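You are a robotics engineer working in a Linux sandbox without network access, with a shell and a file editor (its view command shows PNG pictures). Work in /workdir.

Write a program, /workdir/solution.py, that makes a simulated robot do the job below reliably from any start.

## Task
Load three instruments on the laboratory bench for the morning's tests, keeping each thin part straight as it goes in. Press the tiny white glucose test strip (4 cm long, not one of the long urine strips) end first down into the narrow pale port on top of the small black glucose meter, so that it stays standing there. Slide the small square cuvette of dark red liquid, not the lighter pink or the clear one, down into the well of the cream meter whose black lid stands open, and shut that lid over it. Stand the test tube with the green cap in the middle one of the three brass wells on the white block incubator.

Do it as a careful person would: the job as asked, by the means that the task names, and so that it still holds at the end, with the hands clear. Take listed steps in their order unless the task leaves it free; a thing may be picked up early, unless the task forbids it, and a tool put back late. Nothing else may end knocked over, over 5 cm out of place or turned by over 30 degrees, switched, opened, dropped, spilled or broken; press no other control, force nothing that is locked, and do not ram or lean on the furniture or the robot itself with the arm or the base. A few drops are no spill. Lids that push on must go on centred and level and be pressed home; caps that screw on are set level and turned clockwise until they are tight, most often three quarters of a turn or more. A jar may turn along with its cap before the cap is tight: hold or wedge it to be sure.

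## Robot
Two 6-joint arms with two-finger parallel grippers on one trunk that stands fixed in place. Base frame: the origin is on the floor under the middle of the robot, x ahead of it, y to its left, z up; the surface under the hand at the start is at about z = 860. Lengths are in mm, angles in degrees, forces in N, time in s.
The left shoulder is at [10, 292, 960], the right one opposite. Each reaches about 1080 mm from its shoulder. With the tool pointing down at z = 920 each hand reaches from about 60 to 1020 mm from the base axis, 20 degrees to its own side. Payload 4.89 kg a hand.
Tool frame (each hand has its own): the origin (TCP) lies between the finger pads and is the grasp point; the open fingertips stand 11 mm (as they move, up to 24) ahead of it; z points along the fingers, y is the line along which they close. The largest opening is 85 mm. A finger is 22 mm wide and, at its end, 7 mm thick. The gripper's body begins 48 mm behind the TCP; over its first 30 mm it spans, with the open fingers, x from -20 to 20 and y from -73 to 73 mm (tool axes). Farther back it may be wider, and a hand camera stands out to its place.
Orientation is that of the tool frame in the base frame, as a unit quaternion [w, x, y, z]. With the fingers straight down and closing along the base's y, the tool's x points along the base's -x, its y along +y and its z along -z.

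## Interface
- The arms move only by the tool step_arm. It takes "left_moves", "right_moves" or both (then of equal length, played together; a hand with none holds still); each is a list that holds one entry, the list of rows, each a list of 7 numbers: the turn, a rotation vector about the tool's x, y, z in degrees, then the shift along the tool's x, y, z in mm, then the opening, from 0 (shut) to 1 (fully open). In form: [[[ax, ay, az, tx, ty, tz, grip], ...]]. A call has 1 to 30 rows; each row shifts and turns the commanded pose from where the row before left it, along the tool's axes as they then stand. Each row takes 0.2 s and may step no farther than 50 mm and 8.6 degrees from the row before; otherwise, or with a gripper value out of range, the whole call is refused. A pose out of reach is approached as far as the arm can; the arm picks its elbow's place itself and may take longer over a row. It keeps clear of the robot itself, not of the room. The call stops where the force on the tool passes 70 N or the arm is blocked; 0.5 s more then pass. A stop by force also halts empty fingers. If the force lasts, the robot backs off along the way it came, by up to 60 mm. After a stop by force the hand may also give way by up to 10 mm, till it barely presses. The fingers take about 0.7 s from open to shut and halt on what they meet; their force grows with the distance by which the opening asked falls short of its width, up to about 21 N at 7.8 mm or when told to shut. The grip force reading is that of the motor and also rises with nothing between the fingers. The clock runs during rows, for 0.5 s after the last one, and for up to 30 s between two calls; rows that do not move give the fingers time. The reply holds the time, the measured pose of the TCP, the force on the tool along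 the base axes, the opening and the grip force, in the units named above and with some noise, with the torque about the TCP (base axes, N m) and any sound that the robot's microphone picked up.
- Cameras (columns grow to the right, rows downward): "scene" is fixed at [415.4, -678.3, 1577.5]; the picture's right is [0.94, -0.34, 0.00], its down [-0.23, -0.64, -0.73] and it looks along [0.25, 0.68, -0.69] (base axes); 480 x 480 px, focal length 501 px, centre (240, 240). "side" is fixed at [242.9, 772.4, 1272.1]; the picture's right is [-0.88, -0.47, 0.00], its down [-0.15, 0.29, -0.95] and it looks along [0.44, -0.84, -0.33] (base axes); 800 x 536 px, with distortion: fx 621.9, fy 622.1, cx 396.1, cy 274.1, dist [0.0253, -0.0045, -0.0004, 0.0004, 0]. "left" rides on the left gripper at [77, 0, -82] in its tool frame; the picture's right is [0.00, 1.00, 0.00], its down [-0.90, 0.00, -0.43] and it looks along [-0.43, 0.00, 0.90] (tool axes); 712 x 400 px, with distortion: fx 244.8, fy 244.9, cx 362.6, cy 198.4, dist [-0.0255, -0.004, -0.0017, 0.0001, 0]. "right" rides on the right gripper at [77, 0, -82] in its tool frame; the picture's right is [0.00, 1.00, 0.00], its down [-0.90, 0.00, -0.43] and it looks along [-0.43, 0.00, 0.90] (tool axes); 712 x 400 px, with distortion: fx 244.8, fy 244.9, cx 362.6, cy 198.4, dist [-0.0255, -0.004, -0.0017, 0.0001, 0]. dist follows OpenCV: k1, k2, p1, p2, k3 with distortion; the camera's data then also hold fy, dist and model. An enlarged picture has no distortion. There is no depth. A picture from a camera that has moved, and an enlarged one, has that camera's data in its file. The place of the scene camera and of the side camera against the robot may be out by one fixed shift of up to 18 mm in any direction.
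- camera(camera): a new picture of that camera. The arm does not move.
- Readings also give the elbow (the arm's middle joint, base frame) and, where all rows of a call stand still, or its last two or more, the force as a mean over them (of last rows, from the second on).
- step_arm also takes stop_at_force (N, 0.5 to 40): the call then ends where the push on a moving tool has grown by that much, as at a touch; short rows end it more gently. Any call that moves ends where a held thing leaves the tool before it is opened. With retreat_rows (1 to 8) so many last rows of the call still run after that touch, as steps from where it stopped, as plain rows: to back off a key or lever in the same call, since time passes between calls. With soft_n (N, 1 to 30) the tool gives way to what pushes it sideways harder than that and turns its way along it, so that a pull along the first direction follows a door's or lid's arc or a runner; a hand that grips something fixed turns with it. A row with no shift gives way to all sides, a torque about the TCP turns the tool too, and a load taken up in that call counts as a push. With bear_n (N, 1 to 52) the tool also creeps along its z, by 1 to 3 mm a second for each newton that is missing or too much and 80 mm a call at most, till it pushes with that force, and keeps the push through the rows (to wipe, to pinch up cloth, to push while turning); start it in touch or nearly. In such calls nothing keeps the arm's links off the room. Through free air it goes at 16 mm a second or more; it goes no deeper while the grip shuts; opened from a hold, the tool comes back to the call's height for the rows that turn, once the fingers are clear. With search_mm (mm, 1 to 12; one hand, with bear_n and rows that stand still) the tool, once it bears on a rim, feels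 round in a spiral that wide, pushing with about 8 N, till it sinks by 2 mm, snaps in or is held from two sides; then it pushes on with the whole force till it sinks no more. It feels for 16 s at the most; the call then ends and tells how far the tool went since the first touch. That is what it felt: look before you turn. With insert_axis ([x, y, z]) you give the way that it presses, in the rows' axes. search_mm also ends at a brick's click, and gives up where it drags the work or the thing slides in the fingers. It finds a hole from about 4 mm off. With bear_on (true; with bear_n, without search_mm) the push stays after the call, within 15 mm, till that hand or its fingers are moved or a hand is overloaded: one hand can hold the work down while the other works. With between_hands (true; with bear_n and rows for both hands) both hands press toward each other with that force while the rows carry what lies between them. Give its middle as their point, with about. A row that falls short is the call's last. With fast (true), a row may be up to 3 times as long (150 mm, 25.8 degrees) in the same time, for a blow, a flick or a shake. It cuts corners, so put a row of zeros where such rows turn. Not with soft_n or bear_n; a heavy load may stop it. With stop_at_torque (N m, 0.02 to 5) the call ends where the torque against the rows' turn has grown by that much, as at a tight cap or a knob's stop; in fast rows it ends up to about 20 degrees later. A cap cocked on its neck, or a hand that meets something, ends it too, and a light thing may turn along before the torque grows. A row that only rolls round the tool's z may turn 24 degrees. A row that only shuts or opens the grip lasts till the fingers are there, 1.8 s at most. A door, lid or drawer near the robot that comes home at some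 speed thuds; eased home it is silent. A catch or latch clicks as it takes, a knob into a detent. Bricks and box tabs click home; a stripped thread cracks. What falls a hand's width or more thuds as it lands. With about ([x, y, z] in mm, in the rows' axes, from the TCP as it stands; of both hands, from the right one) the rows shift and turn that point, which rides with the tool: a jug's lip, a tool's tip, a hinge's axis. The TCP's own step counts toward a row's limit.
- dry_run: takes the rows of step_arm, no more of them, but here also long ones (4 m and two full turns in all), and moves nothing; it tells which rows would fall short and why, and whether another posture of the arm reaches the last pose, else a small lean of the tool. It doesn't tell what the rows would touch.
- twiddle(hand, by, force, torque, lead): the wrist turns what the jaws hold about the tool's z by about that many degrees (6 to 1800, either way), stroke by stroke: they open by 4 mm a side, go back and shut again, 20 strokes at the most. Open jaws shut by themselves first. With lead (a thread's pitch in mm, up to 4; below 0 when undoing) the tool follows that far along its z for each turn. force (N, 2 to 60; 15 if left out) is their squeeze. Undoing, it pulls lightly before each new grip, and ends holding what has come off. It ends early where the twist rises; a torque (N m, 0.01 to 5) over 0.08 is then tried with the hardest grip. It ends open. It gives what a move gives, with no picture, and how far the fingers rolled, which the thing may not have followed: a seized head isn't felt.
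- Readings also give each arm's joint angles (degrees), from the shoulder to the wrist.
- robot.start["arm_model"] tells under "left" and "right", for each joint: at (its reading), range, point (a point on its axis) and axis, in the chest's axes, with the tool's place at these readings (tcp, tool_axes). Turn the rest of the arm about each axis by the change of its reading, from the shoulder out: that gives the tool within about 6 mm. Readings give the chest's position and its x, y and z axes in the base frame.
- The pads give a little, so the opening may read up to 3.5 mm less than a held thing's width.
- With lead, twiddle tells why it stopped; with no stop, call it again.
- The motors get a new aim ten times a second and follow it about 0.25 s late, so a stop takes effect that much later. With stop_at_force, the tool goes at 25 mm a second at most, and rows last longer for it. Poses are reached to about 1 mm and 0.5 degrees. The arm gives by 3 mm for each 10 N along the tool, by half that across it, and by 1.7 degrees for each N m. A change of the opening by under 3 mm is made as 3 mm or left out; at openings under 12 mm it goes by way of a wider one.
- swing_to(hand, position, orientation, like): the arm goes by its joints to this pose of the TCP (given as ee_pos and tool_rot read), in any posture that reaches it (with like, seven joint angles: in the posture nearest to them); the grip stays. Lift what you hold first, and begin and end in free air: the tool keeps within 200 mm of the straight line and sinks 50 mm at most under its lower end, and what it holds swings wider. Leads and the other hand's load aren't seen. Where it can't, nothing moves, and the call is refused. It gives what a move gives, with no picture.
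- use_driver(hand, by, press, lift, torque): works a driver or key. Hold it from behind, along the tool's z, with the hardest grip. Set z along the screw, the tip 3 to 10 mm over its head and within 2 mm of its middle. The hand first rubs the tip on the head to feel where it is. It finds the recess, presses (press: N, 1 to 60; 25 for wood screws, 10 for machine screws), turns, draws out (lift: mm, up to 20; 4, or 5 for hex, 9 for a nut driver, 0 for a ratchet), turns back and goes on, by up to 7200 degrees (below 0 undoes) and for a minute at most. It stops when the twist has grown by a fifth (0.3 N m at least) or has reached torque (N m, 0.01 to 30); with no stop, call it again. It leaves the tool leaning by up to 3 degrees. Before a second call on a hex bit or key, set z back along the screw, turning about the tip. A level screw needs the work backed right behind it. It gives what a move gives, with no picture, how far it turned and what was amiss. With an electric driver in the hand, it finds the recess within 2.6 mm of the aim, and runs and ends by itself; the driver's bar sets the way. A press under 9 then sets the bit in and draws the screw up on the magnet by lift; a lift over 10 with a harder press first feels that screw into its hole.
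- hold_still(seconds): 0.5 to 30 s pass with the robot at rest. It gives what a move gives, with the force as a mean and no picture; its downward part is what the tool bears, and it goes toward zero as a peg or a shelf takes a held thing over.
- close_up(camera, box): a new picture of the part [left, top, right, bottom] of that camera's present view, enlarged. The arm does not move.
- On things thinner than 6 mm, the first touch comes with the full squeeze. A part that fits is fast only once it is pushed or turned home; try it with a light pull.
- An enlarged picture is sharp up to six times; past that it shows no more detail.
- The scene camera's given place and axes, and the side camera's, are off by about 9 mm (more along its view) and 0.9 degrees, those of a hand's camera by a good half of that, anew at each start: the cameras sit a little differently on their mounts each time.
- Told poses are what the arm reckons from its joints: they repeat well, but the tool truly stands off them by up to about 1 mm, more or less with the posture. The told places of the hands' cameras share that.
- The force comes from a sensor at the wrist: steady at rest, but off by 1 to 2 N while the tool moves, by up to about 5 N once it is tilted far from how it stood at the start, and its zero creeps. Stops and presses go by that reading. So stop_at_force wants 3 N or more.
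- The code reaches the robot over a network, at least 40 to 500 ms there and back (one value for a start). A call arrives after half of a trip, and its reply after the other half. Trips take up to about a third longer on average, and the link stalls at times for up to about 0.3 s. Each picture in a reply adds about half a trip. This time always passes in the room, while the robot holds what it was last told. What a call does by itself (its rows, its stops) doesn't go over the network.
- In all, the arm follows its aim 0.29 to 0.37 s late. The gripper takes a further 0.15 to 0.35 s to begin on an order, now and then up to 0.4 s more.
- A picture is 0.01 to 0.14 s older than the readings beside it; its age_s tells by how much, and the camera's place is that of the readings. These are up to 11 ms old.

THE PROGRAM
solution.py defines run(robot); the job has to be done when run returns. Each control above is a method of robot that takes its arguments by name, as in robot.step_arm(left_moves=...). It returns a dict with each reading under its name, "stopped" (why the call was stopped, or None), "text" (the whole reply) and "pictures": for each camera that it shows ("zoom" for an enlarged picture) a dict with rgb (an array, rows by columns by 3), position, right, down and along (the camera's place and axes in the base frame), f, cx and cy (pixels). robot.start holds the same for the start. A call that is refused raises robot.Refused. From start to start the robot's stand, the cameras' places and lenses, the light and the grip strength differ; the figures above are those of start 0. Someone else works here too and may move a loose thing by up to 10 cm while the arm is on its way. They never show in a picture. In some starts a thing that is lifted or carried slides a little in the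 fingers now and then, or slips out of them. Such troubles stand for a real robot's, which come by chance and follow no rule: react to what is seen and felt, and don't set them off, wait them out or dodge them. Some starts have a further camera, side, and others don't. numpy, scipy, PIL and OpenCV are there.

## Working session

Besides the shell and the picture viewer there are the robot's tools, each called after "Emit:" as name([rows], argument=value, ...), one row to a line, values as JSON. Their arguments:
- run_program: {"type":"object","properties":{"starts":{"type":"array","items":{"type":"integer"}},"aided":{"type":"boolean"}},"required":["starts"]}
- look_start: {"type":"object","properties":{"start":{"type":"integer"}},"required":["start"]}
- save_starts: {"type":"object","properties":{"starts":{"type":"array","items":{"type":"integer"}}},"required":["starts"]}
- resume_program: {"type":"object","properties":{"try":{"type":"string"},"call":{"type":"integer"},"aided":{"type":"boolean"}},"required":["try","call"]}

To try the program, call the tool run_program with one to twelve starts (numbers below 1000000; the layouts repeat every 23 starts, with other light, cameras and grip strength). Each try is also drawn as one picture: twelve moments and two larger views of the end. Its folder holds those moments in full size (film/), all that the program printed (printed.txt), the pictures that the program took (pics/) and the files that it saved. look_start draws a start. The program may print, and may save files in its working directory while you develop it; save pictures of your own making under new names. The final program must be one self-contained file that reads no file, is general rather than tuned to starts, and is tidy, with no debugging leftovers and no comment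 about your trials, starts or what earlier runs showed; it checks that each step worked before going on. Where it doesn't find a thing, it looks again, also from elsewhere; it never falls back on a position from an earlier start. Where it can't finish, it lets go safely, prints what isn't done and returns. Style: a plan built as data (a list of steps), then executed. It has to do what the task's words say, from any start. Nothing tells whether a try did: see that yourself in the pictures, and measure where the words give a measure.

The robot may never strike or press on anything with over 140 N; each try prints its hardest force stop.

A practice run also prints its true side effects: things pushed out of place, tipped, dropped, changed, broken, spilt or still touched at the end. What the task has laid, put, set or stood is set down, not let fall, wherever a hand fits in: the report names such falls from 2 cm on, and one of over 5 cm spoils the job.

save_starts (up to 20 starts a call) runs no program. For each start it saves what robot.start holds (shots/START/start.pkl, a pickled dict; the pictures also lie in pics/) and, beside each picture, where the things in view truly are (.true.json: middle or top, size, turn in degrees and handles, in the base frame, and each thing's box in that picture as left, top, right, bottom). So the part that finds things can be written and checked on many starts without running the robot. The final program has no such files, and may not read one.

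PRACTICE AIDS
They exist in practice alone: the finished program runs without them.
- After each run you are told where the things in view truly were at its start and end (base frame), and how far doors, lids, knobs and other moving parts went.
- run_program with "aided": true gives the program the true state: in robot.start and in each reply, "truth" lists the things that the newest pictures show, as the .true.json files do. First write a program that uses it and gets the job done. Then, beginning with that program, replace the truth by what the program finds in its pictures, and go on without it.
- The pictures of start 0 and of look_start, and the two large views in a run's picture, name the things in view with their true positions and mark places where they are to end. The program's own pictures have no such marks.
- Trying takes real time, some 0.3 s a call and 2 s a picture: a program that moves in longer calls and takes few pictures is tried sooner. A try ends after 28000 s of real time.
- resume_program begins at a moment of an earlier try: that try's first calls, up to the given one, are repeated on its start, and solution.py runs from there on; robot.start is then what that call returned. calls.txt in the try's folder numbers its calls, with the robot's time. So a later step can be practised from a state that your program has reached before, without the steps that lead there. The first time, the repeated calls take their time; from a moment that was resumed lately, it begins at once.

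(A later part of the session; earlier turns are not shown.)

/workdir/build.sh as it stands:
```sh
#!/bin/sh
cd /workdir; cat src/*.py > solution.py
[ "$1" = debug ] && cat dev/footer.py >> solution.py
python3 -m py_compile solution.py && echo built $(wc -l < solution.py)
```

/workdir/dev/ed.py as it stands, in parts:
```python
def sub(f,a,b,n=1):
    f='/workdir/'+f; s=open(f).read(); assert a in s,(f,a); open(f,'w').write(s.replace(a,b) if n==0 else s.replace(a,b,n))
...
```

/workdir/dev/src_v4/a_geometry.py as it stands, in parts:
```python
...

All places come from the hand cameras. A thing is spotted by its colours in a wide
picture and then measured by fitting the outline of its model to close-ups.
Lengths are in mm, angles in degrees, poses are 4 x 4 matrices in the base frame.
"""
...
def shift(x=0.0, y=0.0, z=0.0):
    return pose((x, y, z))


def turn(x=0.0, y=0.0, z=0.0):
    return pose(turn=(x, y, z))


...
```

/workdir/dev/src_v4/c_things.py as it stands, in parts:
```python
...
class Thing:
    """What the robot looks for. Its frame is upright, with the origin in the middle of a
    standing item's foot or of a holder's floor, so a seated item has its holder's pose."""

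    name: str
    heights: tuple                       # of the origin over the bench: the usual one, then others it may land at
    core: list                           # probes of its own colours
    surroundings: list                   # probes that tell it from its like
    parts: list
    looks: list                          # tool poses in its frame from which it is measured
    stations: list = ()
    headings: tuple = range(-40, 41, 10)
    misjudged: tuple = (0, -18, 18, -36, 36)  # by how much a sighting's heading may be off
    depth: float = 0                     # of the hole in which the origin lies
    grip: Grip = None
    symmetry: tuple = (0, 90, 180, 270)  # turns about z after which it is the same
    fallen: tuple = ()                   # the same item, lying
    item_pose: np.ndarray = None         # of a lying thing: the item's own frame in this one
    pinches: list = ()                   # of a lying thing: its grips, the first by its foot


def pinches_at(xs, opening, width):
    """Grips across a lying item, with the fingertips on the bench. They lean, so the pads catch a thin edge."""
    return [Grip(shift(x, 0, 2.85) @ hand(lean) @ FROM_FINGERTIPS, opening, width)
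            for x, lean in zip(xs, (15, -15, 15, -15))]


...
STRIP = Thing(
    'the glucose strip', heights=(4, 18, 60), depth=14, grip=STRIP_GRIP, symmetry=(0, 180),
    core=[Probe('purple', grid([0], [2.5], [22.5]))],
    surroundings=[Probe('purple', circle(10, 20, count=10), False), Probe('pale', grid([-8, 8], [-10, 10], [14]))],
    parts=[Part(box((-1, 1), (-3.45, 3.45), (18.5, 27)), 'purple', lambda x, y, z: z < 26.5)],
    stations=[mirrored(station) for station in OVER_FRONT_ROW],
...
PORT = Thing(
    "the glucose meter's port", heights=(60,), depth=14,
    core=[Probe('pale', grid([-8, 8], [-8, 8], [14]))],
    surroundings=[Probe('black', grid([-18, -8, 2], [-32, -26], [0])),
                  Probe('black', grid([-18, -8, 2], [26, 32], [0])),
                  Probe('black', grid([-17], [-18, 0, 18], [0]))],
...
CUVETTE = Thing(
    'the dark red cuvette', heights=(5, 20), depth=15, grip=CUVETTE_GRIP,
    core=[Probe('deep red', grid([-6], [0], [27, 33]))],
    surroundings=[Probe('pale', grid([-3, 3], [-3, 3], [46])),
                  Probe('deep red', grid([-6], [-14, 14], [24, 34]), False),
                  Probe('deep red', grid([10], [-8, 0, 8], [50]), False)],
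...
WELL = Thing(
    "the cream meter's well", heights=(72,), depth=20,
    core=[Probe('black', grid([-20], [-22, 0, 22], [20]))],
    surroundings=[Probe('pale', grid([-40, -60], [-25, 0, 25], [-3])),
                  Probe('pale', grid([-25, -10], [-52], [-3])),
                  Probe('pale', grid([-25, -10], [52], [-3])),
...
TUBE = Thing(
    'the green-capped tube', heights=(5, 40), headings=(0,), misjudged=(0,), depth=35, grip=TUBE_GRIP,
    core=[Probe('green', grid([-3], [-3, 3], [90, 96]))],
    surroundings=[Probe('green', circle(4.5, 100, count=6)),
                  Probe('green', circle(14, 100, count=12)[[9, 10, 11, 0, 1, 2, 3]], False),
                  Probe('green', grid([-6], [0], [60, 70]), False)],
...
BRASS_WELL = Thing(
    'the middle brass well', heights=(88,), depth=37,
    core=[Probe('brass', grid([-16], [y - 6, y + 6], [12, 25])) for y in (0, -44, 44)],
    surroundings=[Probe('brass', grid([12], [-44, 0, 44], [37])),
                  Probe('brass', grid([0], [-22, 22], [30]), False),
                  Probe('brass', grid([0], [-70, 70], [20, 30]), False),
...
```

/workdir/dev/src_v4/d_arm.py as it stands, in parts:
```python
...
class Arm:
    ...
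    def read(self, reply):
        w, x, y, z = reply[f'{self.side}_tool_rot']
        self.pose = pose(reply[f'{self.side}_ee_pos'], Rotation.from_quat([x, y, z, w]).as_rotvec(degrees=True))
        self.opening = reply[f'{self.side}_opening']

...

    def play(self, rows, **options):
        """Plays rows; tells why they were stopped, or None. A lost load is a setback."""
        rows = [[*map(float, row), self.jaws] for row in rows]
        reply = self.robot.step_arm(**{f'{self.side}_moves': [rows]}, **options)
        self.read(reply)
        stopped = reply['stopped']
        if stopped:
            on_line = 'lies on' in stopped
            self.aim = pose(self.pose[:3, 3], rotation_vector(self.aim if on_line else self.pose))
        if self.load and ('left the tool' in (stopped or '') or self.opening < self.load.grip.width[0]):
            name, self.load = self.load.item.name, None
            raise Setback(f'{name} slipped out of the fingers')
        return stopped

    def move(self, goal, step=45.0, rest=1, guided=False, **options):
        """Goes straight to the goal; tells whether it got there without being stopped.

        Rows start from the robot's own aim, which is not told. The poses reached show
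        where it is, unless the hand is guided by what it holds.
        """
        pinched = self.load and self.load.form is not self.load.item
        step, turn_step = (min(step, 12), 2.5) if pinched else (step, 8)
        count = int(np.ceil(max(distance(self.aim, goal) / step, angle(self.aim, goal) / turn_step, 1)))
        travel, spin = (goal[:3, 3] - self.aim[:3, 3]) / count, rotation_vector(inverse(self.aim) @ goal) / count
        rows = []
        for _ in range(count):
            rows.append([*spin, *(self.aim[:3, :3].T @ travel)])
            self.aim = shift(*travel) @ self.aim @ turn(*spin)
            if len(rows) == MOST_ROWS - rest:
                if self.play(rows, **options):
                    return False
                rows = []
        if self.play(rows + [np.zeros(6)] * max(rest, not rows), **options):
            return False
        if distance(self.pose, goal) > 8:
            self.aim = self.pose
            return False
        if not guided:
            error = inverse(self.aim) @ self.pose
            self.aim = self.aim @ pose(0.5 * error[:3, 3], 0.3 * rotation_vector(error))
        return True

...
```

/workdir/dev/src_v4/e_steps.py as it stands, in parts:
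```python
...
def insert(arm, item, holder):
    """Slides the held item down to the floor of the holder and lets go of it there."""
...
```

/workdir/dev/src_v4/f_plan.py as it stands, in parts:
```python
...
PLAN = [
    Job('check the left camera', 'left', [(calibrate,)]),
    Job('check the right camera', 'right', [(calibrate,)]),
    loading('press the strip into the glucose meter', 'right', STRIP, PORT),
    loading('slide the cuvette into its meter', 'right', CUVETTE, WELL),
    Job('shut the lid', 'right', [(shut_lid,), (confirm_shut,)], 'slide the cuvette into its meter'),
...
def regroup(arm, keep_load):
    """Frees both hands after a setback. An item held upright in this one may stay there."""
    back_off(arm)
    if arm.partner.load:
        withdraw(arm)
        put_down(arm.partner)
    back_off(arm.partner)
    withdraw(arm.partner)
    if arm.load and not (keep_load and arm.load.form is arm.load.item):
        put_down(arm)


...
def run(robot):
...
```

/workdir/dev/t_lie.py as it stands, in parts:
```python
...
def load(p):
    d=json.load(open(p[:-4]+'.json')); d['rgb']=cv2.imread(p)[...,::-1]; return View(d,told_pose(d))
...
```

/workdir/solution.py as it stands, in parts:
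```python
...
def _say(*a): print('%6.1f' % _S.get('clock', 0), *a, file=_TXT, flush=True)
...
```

Emit:
run_program(starts=[8,9,10,11], aided=true)

```text
start 8: the program ran to its end; ended at 270 s after 196 calls; force stops 0; side effects: none; picture: runs/052_start8/film.png
truly, at the start (base frame, mm): glucose strip middle [640.0, -380.0, 884.0], turned -90.0 degrees; glucose meter strip port top [560.0, -420.0, 920.0], turned -90.0 degrees; sample cuvette middle [560.0, -60.0, 888.0], turned -90.0 degrees; haemoglobin meter cuvette well top [855.0, -80.0, 932.0], turned -90.0 degrees; haemoglobin meter lid middle [936.0, -80.0, 977.0], turned to 95.0 degrees (shut 0.0, open 95.0); reagent tube middle [550.0, 450.0, 915.0], turned -90.0 degrees; block incubator middle well top [855.0, 150.0, 948.0], turned -90.0 degrees; blood tube middle [570.0, 160.0, 915.0], turned -90.0 degrees; blood tube middle [530.0, 200.0, 915.0], turned -90.0 degrees; blood tube middle [570.0, 240.0, 915.0], turned -90.0 degrees; blood tube middle [530.0, 280.0, 915.0], turned -90.0 degrees; sample rack middle [550.0, 220.0, 885.0], turned -90.0 degrees; block incubator heat dial middle [718.0, 108.0, 919.0], turned to 0.0 degrees (shut 0.0, open 90.0); block incubator power switch middle [717.0, 205.0, 910.0], turned to -0.0 degrees (shut 0.0, open 24.0); sponge middle [550.0, -230.0, 876.0]; centrifuge timer dial middle [658.0, 344.0, 932.0], turned to 0.0 degrees (shut 0.0, open 120.0)
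truly, at the end (base frame, mm): glucose strip middle [640.0, -380.0, 884.0], turned -90.0 degrees; glucose meter strip port top [560.0, -420.0, 920.0], turned -90.0 degrees; sample cuvette middle [560.0, -60.0, 888.0], turned -90.0 degrees; haemoglobin meter cuvette well top [855.0, -80.0, 932.0], turned -90.0 degrees; haemoglobin meter lid middle [936.0, -80.0, 977.0], turned to 95.0 degrees (shut 0.0, open 95.0); reagent tube middle [856.0, 150.0, 998.0], turned 72.0 degrees; block incubator middle well top [855.0, 150.0, 948.0], turned -90.0 degrees; balance tube middle [550.0, 490.0, 915.0], turned -90.0 degrees; dropper cap middle [550.0, -510.0, 911.0], turned -90.0 degrees; control dropper middle [550.0, -510.0, 890.0], turned -90.0 degrees; urine test strip middle [540.0, -665.0, 883.0], turned 0.0 degrees; spore test vial middle [550.0, 410.0, 899.0], turned -90.0 degrees; urine test strip middle [540.0, -700.0, 883.0], turned 0.0 degrees; glucose meter middle [545.0, -420.0, 897.0], turned -90.0 degrees; work rack middle [550.0, 430.0, 880.0], turned -90.0 degrees; strip rest middle [540.0, -700.0, 871.0], turned -90.0 degrees
truly, parts that move: haemoglobin meter lid turns from 0 (shut) to 95 (open) degrees: 95 at the start, 95 to 95 on the way, 95 at the end; block incubator heat dial turns from 0 (shut) to 90 (open) degrees: 0 at the start, 0 to 0 on the way, 0 at the end; block incubator power switch turns from 0 (shut) to 24 (open) degrees: -0 at the start, -0 to -0 on the way, -0 at the end; centrifuge timer dial turns from 0 (shut) to 120 (open) degrees: 0 at the start, 0 to 0 on the way, 0 at the end; haemoglobin meter power switch turns from 0 (shut) to 24 (open) degrees: -0 at the start, -0 to -0 on the way, -0 at the end; centrifuge stop key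 slides from 0 (shut) to 2 (open) mm: -0 at the start, -0 to -0 on the way, -0 at the end; centrifuge start key slides from 0 (shut) to 2 (open) mm: -0 at the start, -0 to -0 on the way, -0 at the end; centrifuge power switch turns from 0 (shut) to 24 (open) degrees: -0 at the start, -0 to -0 on the way, -0 at the end
Setback: dropped on purpose.
All three instruments are loaded and the lid is shut.

start 9: the program ran to its end; ended at 299 s after 192 calls; force stops 0; side effects: none; picture: runs/052_start9/film.png
truly, at the start (base frame, mm): glucose strip middle [690.0, -380.0, 884.0], turned -90.0 degrees; glucose meter strip port top [610.0, -420.0, 920.0], turned -90.0 degrees; sample cuvette middle [610.0, -60.0, 888.0], turned -90.0 degrees; haemoglobin meter cuvette well top [905.0, -80.0, 932.0], turned -90.0 degrees; haemoglobin meter lid middle [986.0, -80.0, 977.0], turned to 95.0 degrees (shut 0.0, open 95.0); reagent tube middle [600.0, 450.0, 915.0], turned -90.0 degrees; block incubator middle well top [905.0, 150.0, 948.0], turned -90.0 degrees; blood tube middle [580.0, 200.0, 915.0], turned -90.0 degrees; blood tube middle [620.0, 160.0, 915.0], turned -90.0 degrees; blood tube middle [620.0, 240.0, 915.0], turned -90.0 degrees; blood tube middle [580.0, 280.0, 915.0], turned -90.0 degrees; sample rack middle [600.0, 220.0, 885.0], turned -90.0 degrees; centrifuge timer dial middle [708.0, 344.0, 932.0], turned to 0.0 degrees (shut 0.0, open 120.0); block incubator power switch middle [767.0, 205.0, 910.0], turned to -0.0 degrees (shut 0.0, open 24.0); block incubator heat dial middle [768.0, 108.0, 919.0], turned to 0.0 degrees (shut 0.0, open 90.0); blank cuvette middle [610.0, -20.0, 888.0], turned -90.0 degrees
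truly, at the end (base frame, mm): glucose strip middle [690.0, -380.0, 884.0], turned -90.0 degrees; glucose meter strip port top [610.0, -420.0, 920.0], turned -90.0 degrees; sample cuvette middle [610.0, -60.0, 888.0], turned -90.0 degrees; haemoglobin meter cuvette well top [905.0, -80.0, 932.0], turned -90.0 degrees; haemoglobin meter lid middle [986.0, -80.0, 977.0], turned to 95.0 degrees (shut 0.0, open 95.0); reagent tube middle [906.0, 150.0, 998.0], turned 36.0 degrees; block incubator middle well top [905.0, 150.0, 948.0], turned -90.0 degrees; dropper cap middle [600.0, -510.0, 911.0], turned -90.0 degrees; balance tube middle [600.0, 490.0, 915.0], turned -90.0 degrees; control dropper middle [600.0, -510.0, 890.0], turned -90.0 degrees; urine test strip middle [590.0, -665.0, 883.0], turned 0.0 degrees; spore test vial middle [600.0, 410.0, 899.0], turned -90.0 degrees; urine test strip middle [590.0, -700.0, 883.0], turned 0.0 degrees; glucose meter middle [595.0, -420.0, 897.0], turned -90.0 degrees; work rack middle [600.0, 430.0, 880.0], turned -90.0 degrees; strip rest middle [590.0, -700.0, 871.0], turned -90.0 degrees
truly, parts that move: haemoglobin meter lid turns from 0 (shut) to 95 (open) degrees: 95 at the start, 95 to 95 on the way, 95 at the end; centrifuge timer dial turns from 0 (shut) to 120 (open) degrees: 0 at the start, 0 to 0 on the way, 0 at the end; block incubator power switch turns from 0 (shut) to 24 (open) degrees: -0 at the start, -0 to -0 on the way, -0 at the end; block incubator heat dial turns from 0 (shut) to 90 (open) degrees: 0 at the start, 0 to 0 on the way, 0 at the end; haemoglobin meter power switch turns from 0 (shut) to 24 (open) degrees: -0 at the start, -0 to -0 on the way, -0 at the end; centrifuge stop key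 slides from 0 (shut) to 2 (open) mm: -0 at the start, -0 to -0 on the way, -0 at the end; centrifuge start key slides from 0 (shut) to 2 (open) mm: -0 at the start, -0 to -0 on the way, -0 at the end; centrifuge power switch turns from 0 (shut) to 24 (open) degrees: -0 at the start, -0 to -0 on the way, -0 at the end
Setback: dropped on purpose.
All three instruments are loaded and the lid is shut.

start 10: the program ran to its end; ended at 116 s after 90 calls; force stops 0; side effects: none; picture: runs/052_start10/film.png
truly, at the start (base frame, mm): glucose strip middle [640.0, -430.0, 884.0], turned -90.0 degrees; glucose meter strip port top [560.0, -470.0, 920.0], turned -90.0 degrees; sample cuvette middle [560.0, -110.0, 888.0], turned -90.0 degrees; haemoglobin meter cuvette well top [855.0, -130.0, 932.0], turned -90.0 degrees; haemoglobin meter lid middle [936.0, -130.0, 977.0], turned to 95.0 degrees (shut 0.0, open 95.0); reagent tube middle [550.0, 400.0, 915.0], turned -90.0 degrees; block incubator middle well top [855.0, 100.0, 948.0], turned -90.0 degrees; blood tube middle [530.0, 150.0, 915.0], turned -90.0 degrees; blood tube middle [530.0, 230.0, 915.0], turned -90.0 degrees; blood tube middle [570.0, 190.0, 915.0], turned -90.0 degrees; blood tube middle [570.0, 110.0, 915.0], turned -90.0 degrees; sample rack middle [550.0, 170.0, 885.0], turned -90.0 degrees; centrifuge timer dial middle [658.0, 294.0, 932.0], turned to 0.0 degrees (shut 0.0, open 120.0); spore test vial middle [550.0, 360.0, 899.0], turned -90.0 degrees; control cuvette middle [560.0, -150.0, 888.0], turned -90.0 degrees; sponge middle [550.0, -280.0, 876.0]
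truly, at the end (base frame, mm): glucose strip middle [640.0, -430.0, 884.0], turned -90.0 degrees; glucose meter strip port top [560.0, -470.0, 920.0], turned -90.0 degrees; sample cuvette middle [560.0, -110.0, 888.0], turned -90.0 degrees; haemoglobin meter cuvette well top [855.0, -130.0, 932.0], turned -90.0 degrees; haemoglobin meter lid middle [936.0, -130.0, 977.0], turned to 95.0 degrees (shut 0.0, open 95.0); reagent tube middle [854.0, 100.0, 998.0], turned -84.0 degrees; block incubator middle well top [855.0, 100.0, 948.0], turned -90.0 degrees; dropper cap middle [550.0, -560.0, 911.0], turned -90.0 degrees; balance tube middle [550.0, 440.0, 915.0], turned -90.0 degrees; control dropper middle [550.0, -560.0, 890.0], turned -90.0 degrees; glucose meter middle [545.0, -470.0, 897.0], turned -90.0 degrees; urine test strip middle [540.0, -715.0, 883.0], turned 0.0 degrees; microscope photo key middle [588.0, 760.0, 956.0], slid to -0.0 (shut 0.0, open 2.0); spore test vial middle [550.0, 360.0, 899.0], turned -90.0 degrees; urine test strip middle [540.0, -750.0, 883.0], turned 0.0 degrees; work rack middle [550.0, 380.0, 880.0], turned -90.0 degrees
truly, parts that move: haemoglobin meter lid turns from 0 (shut) to 95 (open) degrees: 95 at the start, 95 to 95 on the way, 95 at the end; centrifuge timer dial turns from 0 (shut) to 120 (open) degrees: 0 at the start, 0 to 0 on the way, 0 at the end; microscope photo key slides from 0 (shut) to 2 (open) mm: -0 at the start, -0 to -0 on the way, -0 at the end; block incubator power switch turns from 0 (shut) to 24 (open) degrees: -0 at the start, -0 to -0 on the way, -0 at the end; block incubator heat dial turns from 0 (shut) to 90 (open) degrees: 0 at the start, 0 to 0 on the way, 0 at the end; centrifuge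 lid turns from 0 (shut) to 72 (open) degrees: -0 at the start, -0 to -0 on the way, -0 at the end; haemoglobin meter power switch turns from 0 (shut) to 24 (open) degrees: -0 at the start, -0 to -0 on the way, -0 at the end; centrifuge start key slides from 0 (shut) to 2 (open) mm: -0 at the start, -0 to -0 on the way, -0 at the end
Setback: dropped on purpose.
All three instruments are loaded and the lid is shut.

start 11: the program ran to its end; ended at 295 s after 240 calls; force stops 0; side effects: none; picture: runs/052_start11/film.png
truly, at the start (base frame, mm): glucose strip middle [640.0, -380.0, 884.0], turned -90.0 degrees; glucose meter strip port top [560.0, -420.0, 920.0], turned -90.0 degrees; sample cuvette middle [560.0, -60.0, 888.0], turned -90.0 degrees; haemoglobin meter cuvette well top [855.0, -80.0, 932.0], turned -90.0 degrees; haemoglobin meter lid middle [936.0, -80.0, 977.0], turned to 95.0 degrees (shut 0.0, open 95.0); reagent tube middle [550.0, 450.0, 915.0], turned -90.0 degrees; block incubator middle well top [855.0, 150.0, 948.0], turned -90.0 degrees; sealed specimen pot middle [848.0, -327.0, 1357.0], turned -85.0 degrees; glucose meter middle [545.0, -420.0, 897.0], turned -90.0 degrees; sealed specimen pot middle [848.0, -415.0, 1357.0], turned -99.0 degrees; sealed specimen pot middle [848.0, -241.0, 1357.0], turned -86.0 degrees; blood tube middle [530.0, 200.0, 915.0], turned -90.0 degrees; dropper cap middle [550.0, -510.0, 911.0], turned -90.0 degrees; sponge middle [550.0, -230.0, 876.0]; strip canister middle [840.0, -165.0, 1382.0], turned -88.0 degrees; label printer print key middle [750.0, -350.0, 937.0], slid to -0.0 (shut 0.0, open 2.0)
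truly, at the end (base frame, mm): glucose strip middle [640.0, -380.0, 884.0], turned -90.0 degrees; glucose meter strip port top [560.0, -420.0, 920.0], turned -90.0 degrees; sample cuvette middle [560.0, -60.0, 888.0], turned -90.0 degrees; haemoglobin meter cuvette well top [855.0, -80.0, 932.0], turned -90.0 degrees; haemoglobin meter lid middle [936.0, -80.0, 977.0], turned to 95.0 degrees (shut 0.0, open 95.0); reagent tube middle [856.0, 150.0, 998.0], turned 72.0 degrees; block incubator middle well top [855.0, 150.0, 948.0], turned -90.0 degrees; dropper cap middle [550.0, -510.0, 911.0], turned -90.0 degrees; balance tube middle [550.0, 490.0, 915.0], turned -90.0 degrees; control dropper middle [550.0, -510.0, 890.0], turned -90.0 degrees; urine test strip middle [540.0, -665.0, 883.0], turned 0.0 degrees; spore test vial middle [550.0, 410.0, 899.0], turned -90.0 degrees; urine test strip middle [540.0, -700.0, 883.0], turned 0.0 degrees; glucose meter middle [545.0, -420.0, 897.0], turned -90.0 degrees; work rack middle [550.0, 430.0, 880.0], turned -90.0 degrees; strip rest middle [540.0, -700.0, 871.0], turned -90.0 degrees
truly, parts that move: haemoglobin meter lid turns from 0 (shut) to 95 (open) degrees: 95 at the start, 95 to 95 on the way, 95 at the end; label printer print key slides from 0 (shut) to 2 (open) mm: -0 at the start, -0 to -0 on the way, -0 at the end; block incubator heat dial turns from 0 (shut) to 90 (open) degrees: 0 at the start, 0 to 0 on the way, 0 at the end; block incubator power switch turns from 0 (shut) to 24 (open) degrees: -0 at the start, -0 to -0 on the way, -0 at the end; haemoglobin meter power switch turns from 0 (shut) to 24 (open) degrees: -0 at the start, -0 to -0 on the way, -0 at the end; centrifuge timer dial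 turns from 0 (shut) to 120 (open) degrees: 0 at the start, 0 to 0 on the way, 0 at the end; centrifuge stop key slides from 0 (shut) to 2 (open) mm: -0 at the start, -0 to -0 on the way, -0 at the end; centrifuge start key slides from 0 (shut) to 2 (open) mm: -0 at the start, -0 to -0 on the way, -0 at the end
Setback: dropped on purpose.
All three instruments are loaded and the lid is shut.
```

```bash
cd /workdir; cat > /tmp/e9.py <<'EOF'
import sys; sys.path.insert(0,'dev')
from ed import *
a='src/a_geometry.py'; c='src/c_things.py'; d='src/d_arm.py'; e='src/e_steps.py'; f='src/f_plan.py'
sub(a,'''All places come from the hand cameras. A thing is spotted by its colours in a wide
picture and then measured by fitting the outline of its model to close-ups.
''','''The things' places come from the hand cameras. A thing is spotted by its colours in a
wide picture and then measured by fitting the outline of its model to close-ups.
PLAN, at the end of the file, lists the jobs and their steps; run() carries it out.
''')
s=open(c).read()
i=s.index('    name: str\n'); j=s.index('def pinches_at')
s=s[:i]+'''    name: str
    heights: tuple                            # of the origin over the bench: the usual one, then where it may land
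    core: list                                # probes of its own colours
    surroundings: list                        # probes that tell it from its like
    parts: list                               # whose outlines are fitted
    looks: list                               # tool poses in its frame from which it is measured
    stations: list = ()                       # tool poses from which it is searched for
    headings: tuple = range(-40, 41, 10)      # at which it is searched for
    misjudged: tuple = (0, -18, 18, -36, 36)  # by how much a sighting's heading may be off
    depth: float = 0                          # of the hole in which the origin lies
    grip: Grip = None                         # of a standing item
    symmetry: tuple = (0, 90, 180, 270)       # turns about z after which it is the same
    fallen: tuple = ()                        # the same item, lying
    item_pose: np.ndarray = None              # of a lying item: its own frame in this one
    pinches: list = ()                        # of a lying item: its grips, the best first


'''+s[j:]
open(c,'w').write(s)
sub(d,'''        pinched = self.load and self.load.form is not self.load.item
        step, turn_step = (min(step, 12), 2.5) if pinched else (step, 8)
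''','''        step, turn_step = (min(step, 12), 2.5) if self.holds_lying() else (step, 8)
''')
sub(d,'''    def play(self''','''    def holds_lying(self):
        """Whether the load is only pinched with the fingertips, and so has to be carried gently."""
        return self.load is not None and self.load.form is not self.load.item

    def play(self''')
sub(f,"if arm.load and not (keep_load and arm.load.form is arm.load.item):","if arm.holds_lying() or (arm.load and not keep_load):")
EOF
python3 /tmp/e9.py; ./build.sh; python3 -m pyflakes solution.py 2>&1 | head; awk 'length>120{print FILENAME": "FNR": "length}' solution.py; python3 - <<'EOF'
import ast,re
src=open('/workdir/solution.py').read(); t=ast.parse(src)
names=set()
for n in ast.walk(t):
    if isinstance(n,(ast.FunctionDef,ast.ClassDef)): names.add(n.name)
    elif isinstance(n,(ast.Import,ast.ImportFrom)): names|={x.asname or x.name for x in n.names}
for n in t.body:
    if isinstance(n,ast.Assign): names|={x.id for g in n.targets for x in ast.walk(g) if isinstance(x,ast.Name)}
print('unused:',[n for n in names if len(re.findall(r'\b'+n+r'\b',src))<2])
EOF
cat > dev/x_moved.py <<'EOF'

_pick = pick; _loc = locate; _once = set()
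def locate(arm, thing):
    form = _loc(arm, thing)
    if thing.grip and thing not in _once:
        _once.add(thing); arm.places[form] = shift(*{STRIP: (10, 60), CUVETTE: (-70, 20), TUBE: (-70, -30)}[thing]) @ arm.places[form]; _say('MOVED', thing.name)
    return form
def pick(arm, item):
    _pick(arm, item); holder = {STRIP: PORT, CUVETTE: WELL, TUBE: BRASS_WELL}[item]
    if holder not in _once:
        _once.add(holder); arm.places[holder] = shift(*{PORT: (-60, 70), WELL: (-70, 50), BRASS_WELL: (0, -44) if arm.places[holder][0, 3] > 880 else (-70, -60)}[holder]) @ arm.places[holder] @ turn(z=8); _say('MOVED', holder.name)
for job in PLAN:
    if job.steps[0][0] is find: job.steps[1] = (pick, job.steps[1][1])
EOF
dev/mk.sh dev/x_moved.py
```

```text
built 1156
python3.13: No module named pyflakes
unused: []
```

Emit:
run_program(starts=[12,13], aided=true)

```text
start 12: the program ran to its end; ended at 504 s after 393 calls; force stops 0; side effects: none; picture: runs/053_start12/film.png
truly, at the start (base frame, mm): glucose strip middle [690.0, -380.0, 884.0], turned -90.0 degrees; glucose meter strip port top [610.0, -420.0, 920.0], turned -90.0 degrees; sample cuvette middle [610.0, -60.0, 888.0], turned -90.0 degrees; haemoglobin meter cuvette well top [905.0, -80.0, 932.0], turned -90.0 degrees; haemoglobin meter lid middle [986.0, -80.0, 977.0], turned to 95.0 degrees (shut 0.0, open 95.0); reagent tube middle [600.0, 450.0, 915.0], turned -90.0 degrees; block incubator middle well top [905.0, 150.0, 948.0], turned -90.0 degrees; blood tube middle [580.0, 200.0, 915.0], turned -90.0 degrees; sponge middle [600.0, -230.0, 876.0]; blood tube middle [620.0, 160.0, 915.0], turned -90.0 degrees; blood tube middle [580.0, 280.0, 915.0], turned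 -90.0 degrees; blood tube middle [620.0, 240.0, 915.0], turned -90.0 degrees; glucose meter middle [595.0, -420.0, 897.0], turned -90.0 degrees; control cuvette middle [610.0, -100.0, 888.0], turned -90.0 degrees; sample rack middle [600.0, 220.0, 885.0], turned -90.0 degrees; dropper cap middle [600.0, -510.0, 911.0], turned -90.0 degrees
truly, at the end (base frame, mm): glucose strip middle [610.0, -420.0, 940.0], turned -90.0 degrees; glucose meter strip port top [610.0, -420.0, 920.0], turned -90.0 degrees; sample cuvette middle [904.0, -81.0, 955.0], turned -90.0 degrees; haemoglobin meter cuvette well top [905.0, -80.0, 932.0], turned -90.0 degrees; haemoglobin meter lid middle [900.0, -80.0, 966.0], turned to -0.0 degrees (shut 0.0, open 95.0); reagent tube middle [907.0, 149.0, 998.0], turned -108.0 degrees; block incubator middle well top [905.0, 150.0, 948.0], turned -90.0 degrees; dropper cap middle [600.0, -510.0, 911.0], turned -90.0 degrees; balance tube middle [600.0, 490.0, 915.0], turned -90.0 degrees; control dropper middle [600.0, -510.0, 890.0], turned -90.0 degrees; urine test strip middle [590.0, -665.0, 883.0], turned 0.0 degrees; urine test strip middle [590.0, -700.0, 883.0], turned 0.0 degrees; spore test vial middle [600.0, 410.0, 899.0], turned -90.0 degrees; glucose meter middle [595.0, -420.0, 897.0], turned -90.0 degrees; work rack middle [600.0, 430.0, 880.0], turned -90.0 degrees; strip rest middle [590.0, -700.0, 871.0], turned -90.0 degrees
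truly, parts that move: haemoglobin meter lid turns from 0 (shut) to 95 (open) degrees: 95 at the start, -0 to 95 on the way, -0 at the end; label printer power switch turns from 0 (shut) to 24 (open) degrees: -0 at the start, -0 to -0 on the way, -0 at the end; label printer print key slides from 0 (shut) to 2 (open) mm: -0 at the start, -0 to -0 on the way, -0 at the end; urine strip reader power switch turns from 0 (shut) to 24 (open) degrees: -0 at the start, -0 to -0 on the way, -0 at the end; urine strip reader start key slides from 0 (shut) to 2 (open) mm: -0 at the start, -0 to -0 on the way, -0 at the end; label printer lid turns from 0 (shut) to 95 (open) degrees: -0 at the start, -0 to -0 on the way, -0 at the end; haemoglobin meter read key slides from 0 (shut) to 2 (open) mm: -0 at the start, -0 to -0 on the way, -0 at the end; haemoglobin meter zero key slides from 0 (shut) to 2 (open) mm: -0 at the start, -0 to -0 on the way, -0 at the end
Setback: the glucose strip is not between the fingers.
Setback: the glucose strip slipped out of the fingers.
Setback: the dark red cuvette is not between the fingers.
Setback: the green-capped tube is not between the fingers.
All three instruments are loaded and the lid is shut.

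start 13: the program ran to its end; ended at 809 s after 546 calls; force stops 0; side effects: none; picture: runs/053_start13/film.png
truly, at the start (base frame, mm): glucose strip middle [640.0, -430.0, 884.0], turned -90.0 degrees; glucose meter strip port top [560.0, -470.0, 920.0], turned -90.0 degrees; sample cuvette middle [560.0, -110.0, 888.0], turned -90.0 degrees; haemoglobin meter cuvette well top [855.0, -130.0, 932.0], turned -90.0 degrees; haemoglobin meter lid middle [936.0, -130.0, 977.0], turned to 95.0 degrees (shut 0.0, open 95.0); reagent tube middle [550.0, 400.0, 915.0], turned -90.0 degrees; block incubator middle well top [855.0, 100.0, 948.0], turned -90.0 degrees; blood tube middle [530.0, 150.0, 915.0], turned -90.0 degrees; blood tube middle [570.0, 110.0, 915.0], turned -90.0 degrees; blood tube middle [570.0, 190.0, 915.0], turned -90.0 degrees; blood tube middle [530.0, 230.0, 915.0], turned -90.0 degrees; sample rack middle [550.0, 170.0, 885.0], turned -90.0 degrees; sealed specimen pot middle [848.0, -377.0, 1357.0], turned -85.0 degrees; sealed specimen pot middle [848.0, -465.0, 1357.0], turned -99.0 degrees; glucose meter middle [545.0, -470.0, 897.0], turned -90.0 degrees; blank cuvette middle [560.0, -70.0, 888.0], turned -90.0 degrees
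truly, at the end (base frame, mm): glucose strip middle [560.0, -470.0, 940.0], turned -90.0 degrees; glucose meter strip port top [560.0, -470.0, 920.0], turned -90.0 degrees; sample cuvette middle [854.0, -131.0, 955.0], turned 0.0 degrees; haemoglobin meter cuvette well top [855.0, -130.0, 932.0], turned -90.0 degrees; haemoglobin meter lid middle [850.0, -130.0, 966.0], turned to -0.0 degrees (shut 0.0, open 95.0); reagent tube middle [855.0, 100.0, 998.0], turned -91.0 degrees; block incubator middle well top [855.0, 100.0, 948.0], turned -90.0 degrees; dropper cap middle [550.0, -560.0, 911.0], turned -90.0 degrees; balance tube middle [550.0, 440.0, 915.0], turned -90.0 degrees; control dropper middle [550.0, -560.0, 890.0], turned -90.0 degrees; glucose meter middle [545.0, -470.0, 897.0], turned -90.0 degrees; microscope photo key middle [588.0, 760.0, 956.0], slid to -0.0 (shut 0.0, open 2.0); spore test vial middle [550.0, 360.0, 899.0], turned -90.0 degrees; work rack middle [550.0, 380.0, 880.0], turned -90.0 degrees; urine test strip middle [540.0, -750.0, 883.0], turned 0.0 degrees; strip rest middle [540.0, -750.0, 871.0], turned -90.0 degrees
truly, parts that move: haemoglobin meter lid turns from 0 (shut) to 95 (open) degrees: 95 at the start, -0 to 95 on the way, -0 at the end; block incubator heat dial turns from 0 (shut) to 90 (open) degrees: 0 at the start, 0 to 0 on the way, 0 at the end; microscope photo key slides from 0 (shut) to 2 (open) mm: -0 at the start, -0 to -0 on the way, -0 at the end; label printer print key slides from 0 (shut) to 2 (open) mm: -0 at the start, -0 to -0 on the way, -0 at the end; label printer power switch turns from 0 (shut) to 24 (open) degrees: -0 at the start, -0 to -0 on the way, -0 at the end; urine strip reader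 power switch turns from 0 (shut) to 24 (open) degrees: -0 at the start, -0 to -0 on the way, -0 at the end; urine strip reader start key slides from 0 (shut) to 2 (open) mm: -0 at the start, -0 to -0 on the way, -0 at the end; label printer lid turns from 0 (shut) to 95 (open) degrees: -0 at the start, -0 to -0 on the way, -0 at the end
Setback: the glucose strip is not between the fingers.
Setback: the dark red cuvette is not between the fingers.
Setback: the dark red cuvette slipped out of the fingers.
Setback: the dark red cuvette slipped out of the fingers.
Setback: the green-capped tube is not between the fingers.
All three instruments are loaded and the lid is shut.
```

```bash
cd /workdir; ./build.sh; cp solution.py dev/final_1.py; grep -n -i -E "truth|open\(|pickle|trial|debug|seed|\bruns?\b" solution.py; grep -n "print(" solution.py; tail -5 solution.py
```

```text
built 1156
6:PLAN, at the end of the file, lists the jobs and their steps; run() carries it out.
1143:def run(robot):
1136:            print(f'Setback: {trouble}.')
1154:        print(f'Not done: {name} ({reason}).')
1156:        print('All three instruments are loaded and the lid is shut.')
            undone[job.name] = trouble
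    for name, reason in undone.items():
        print(f'Not done: {name} ({reason}).')
    if not undone:
        print('All three instruments are loaded and the lid is shut.')
```

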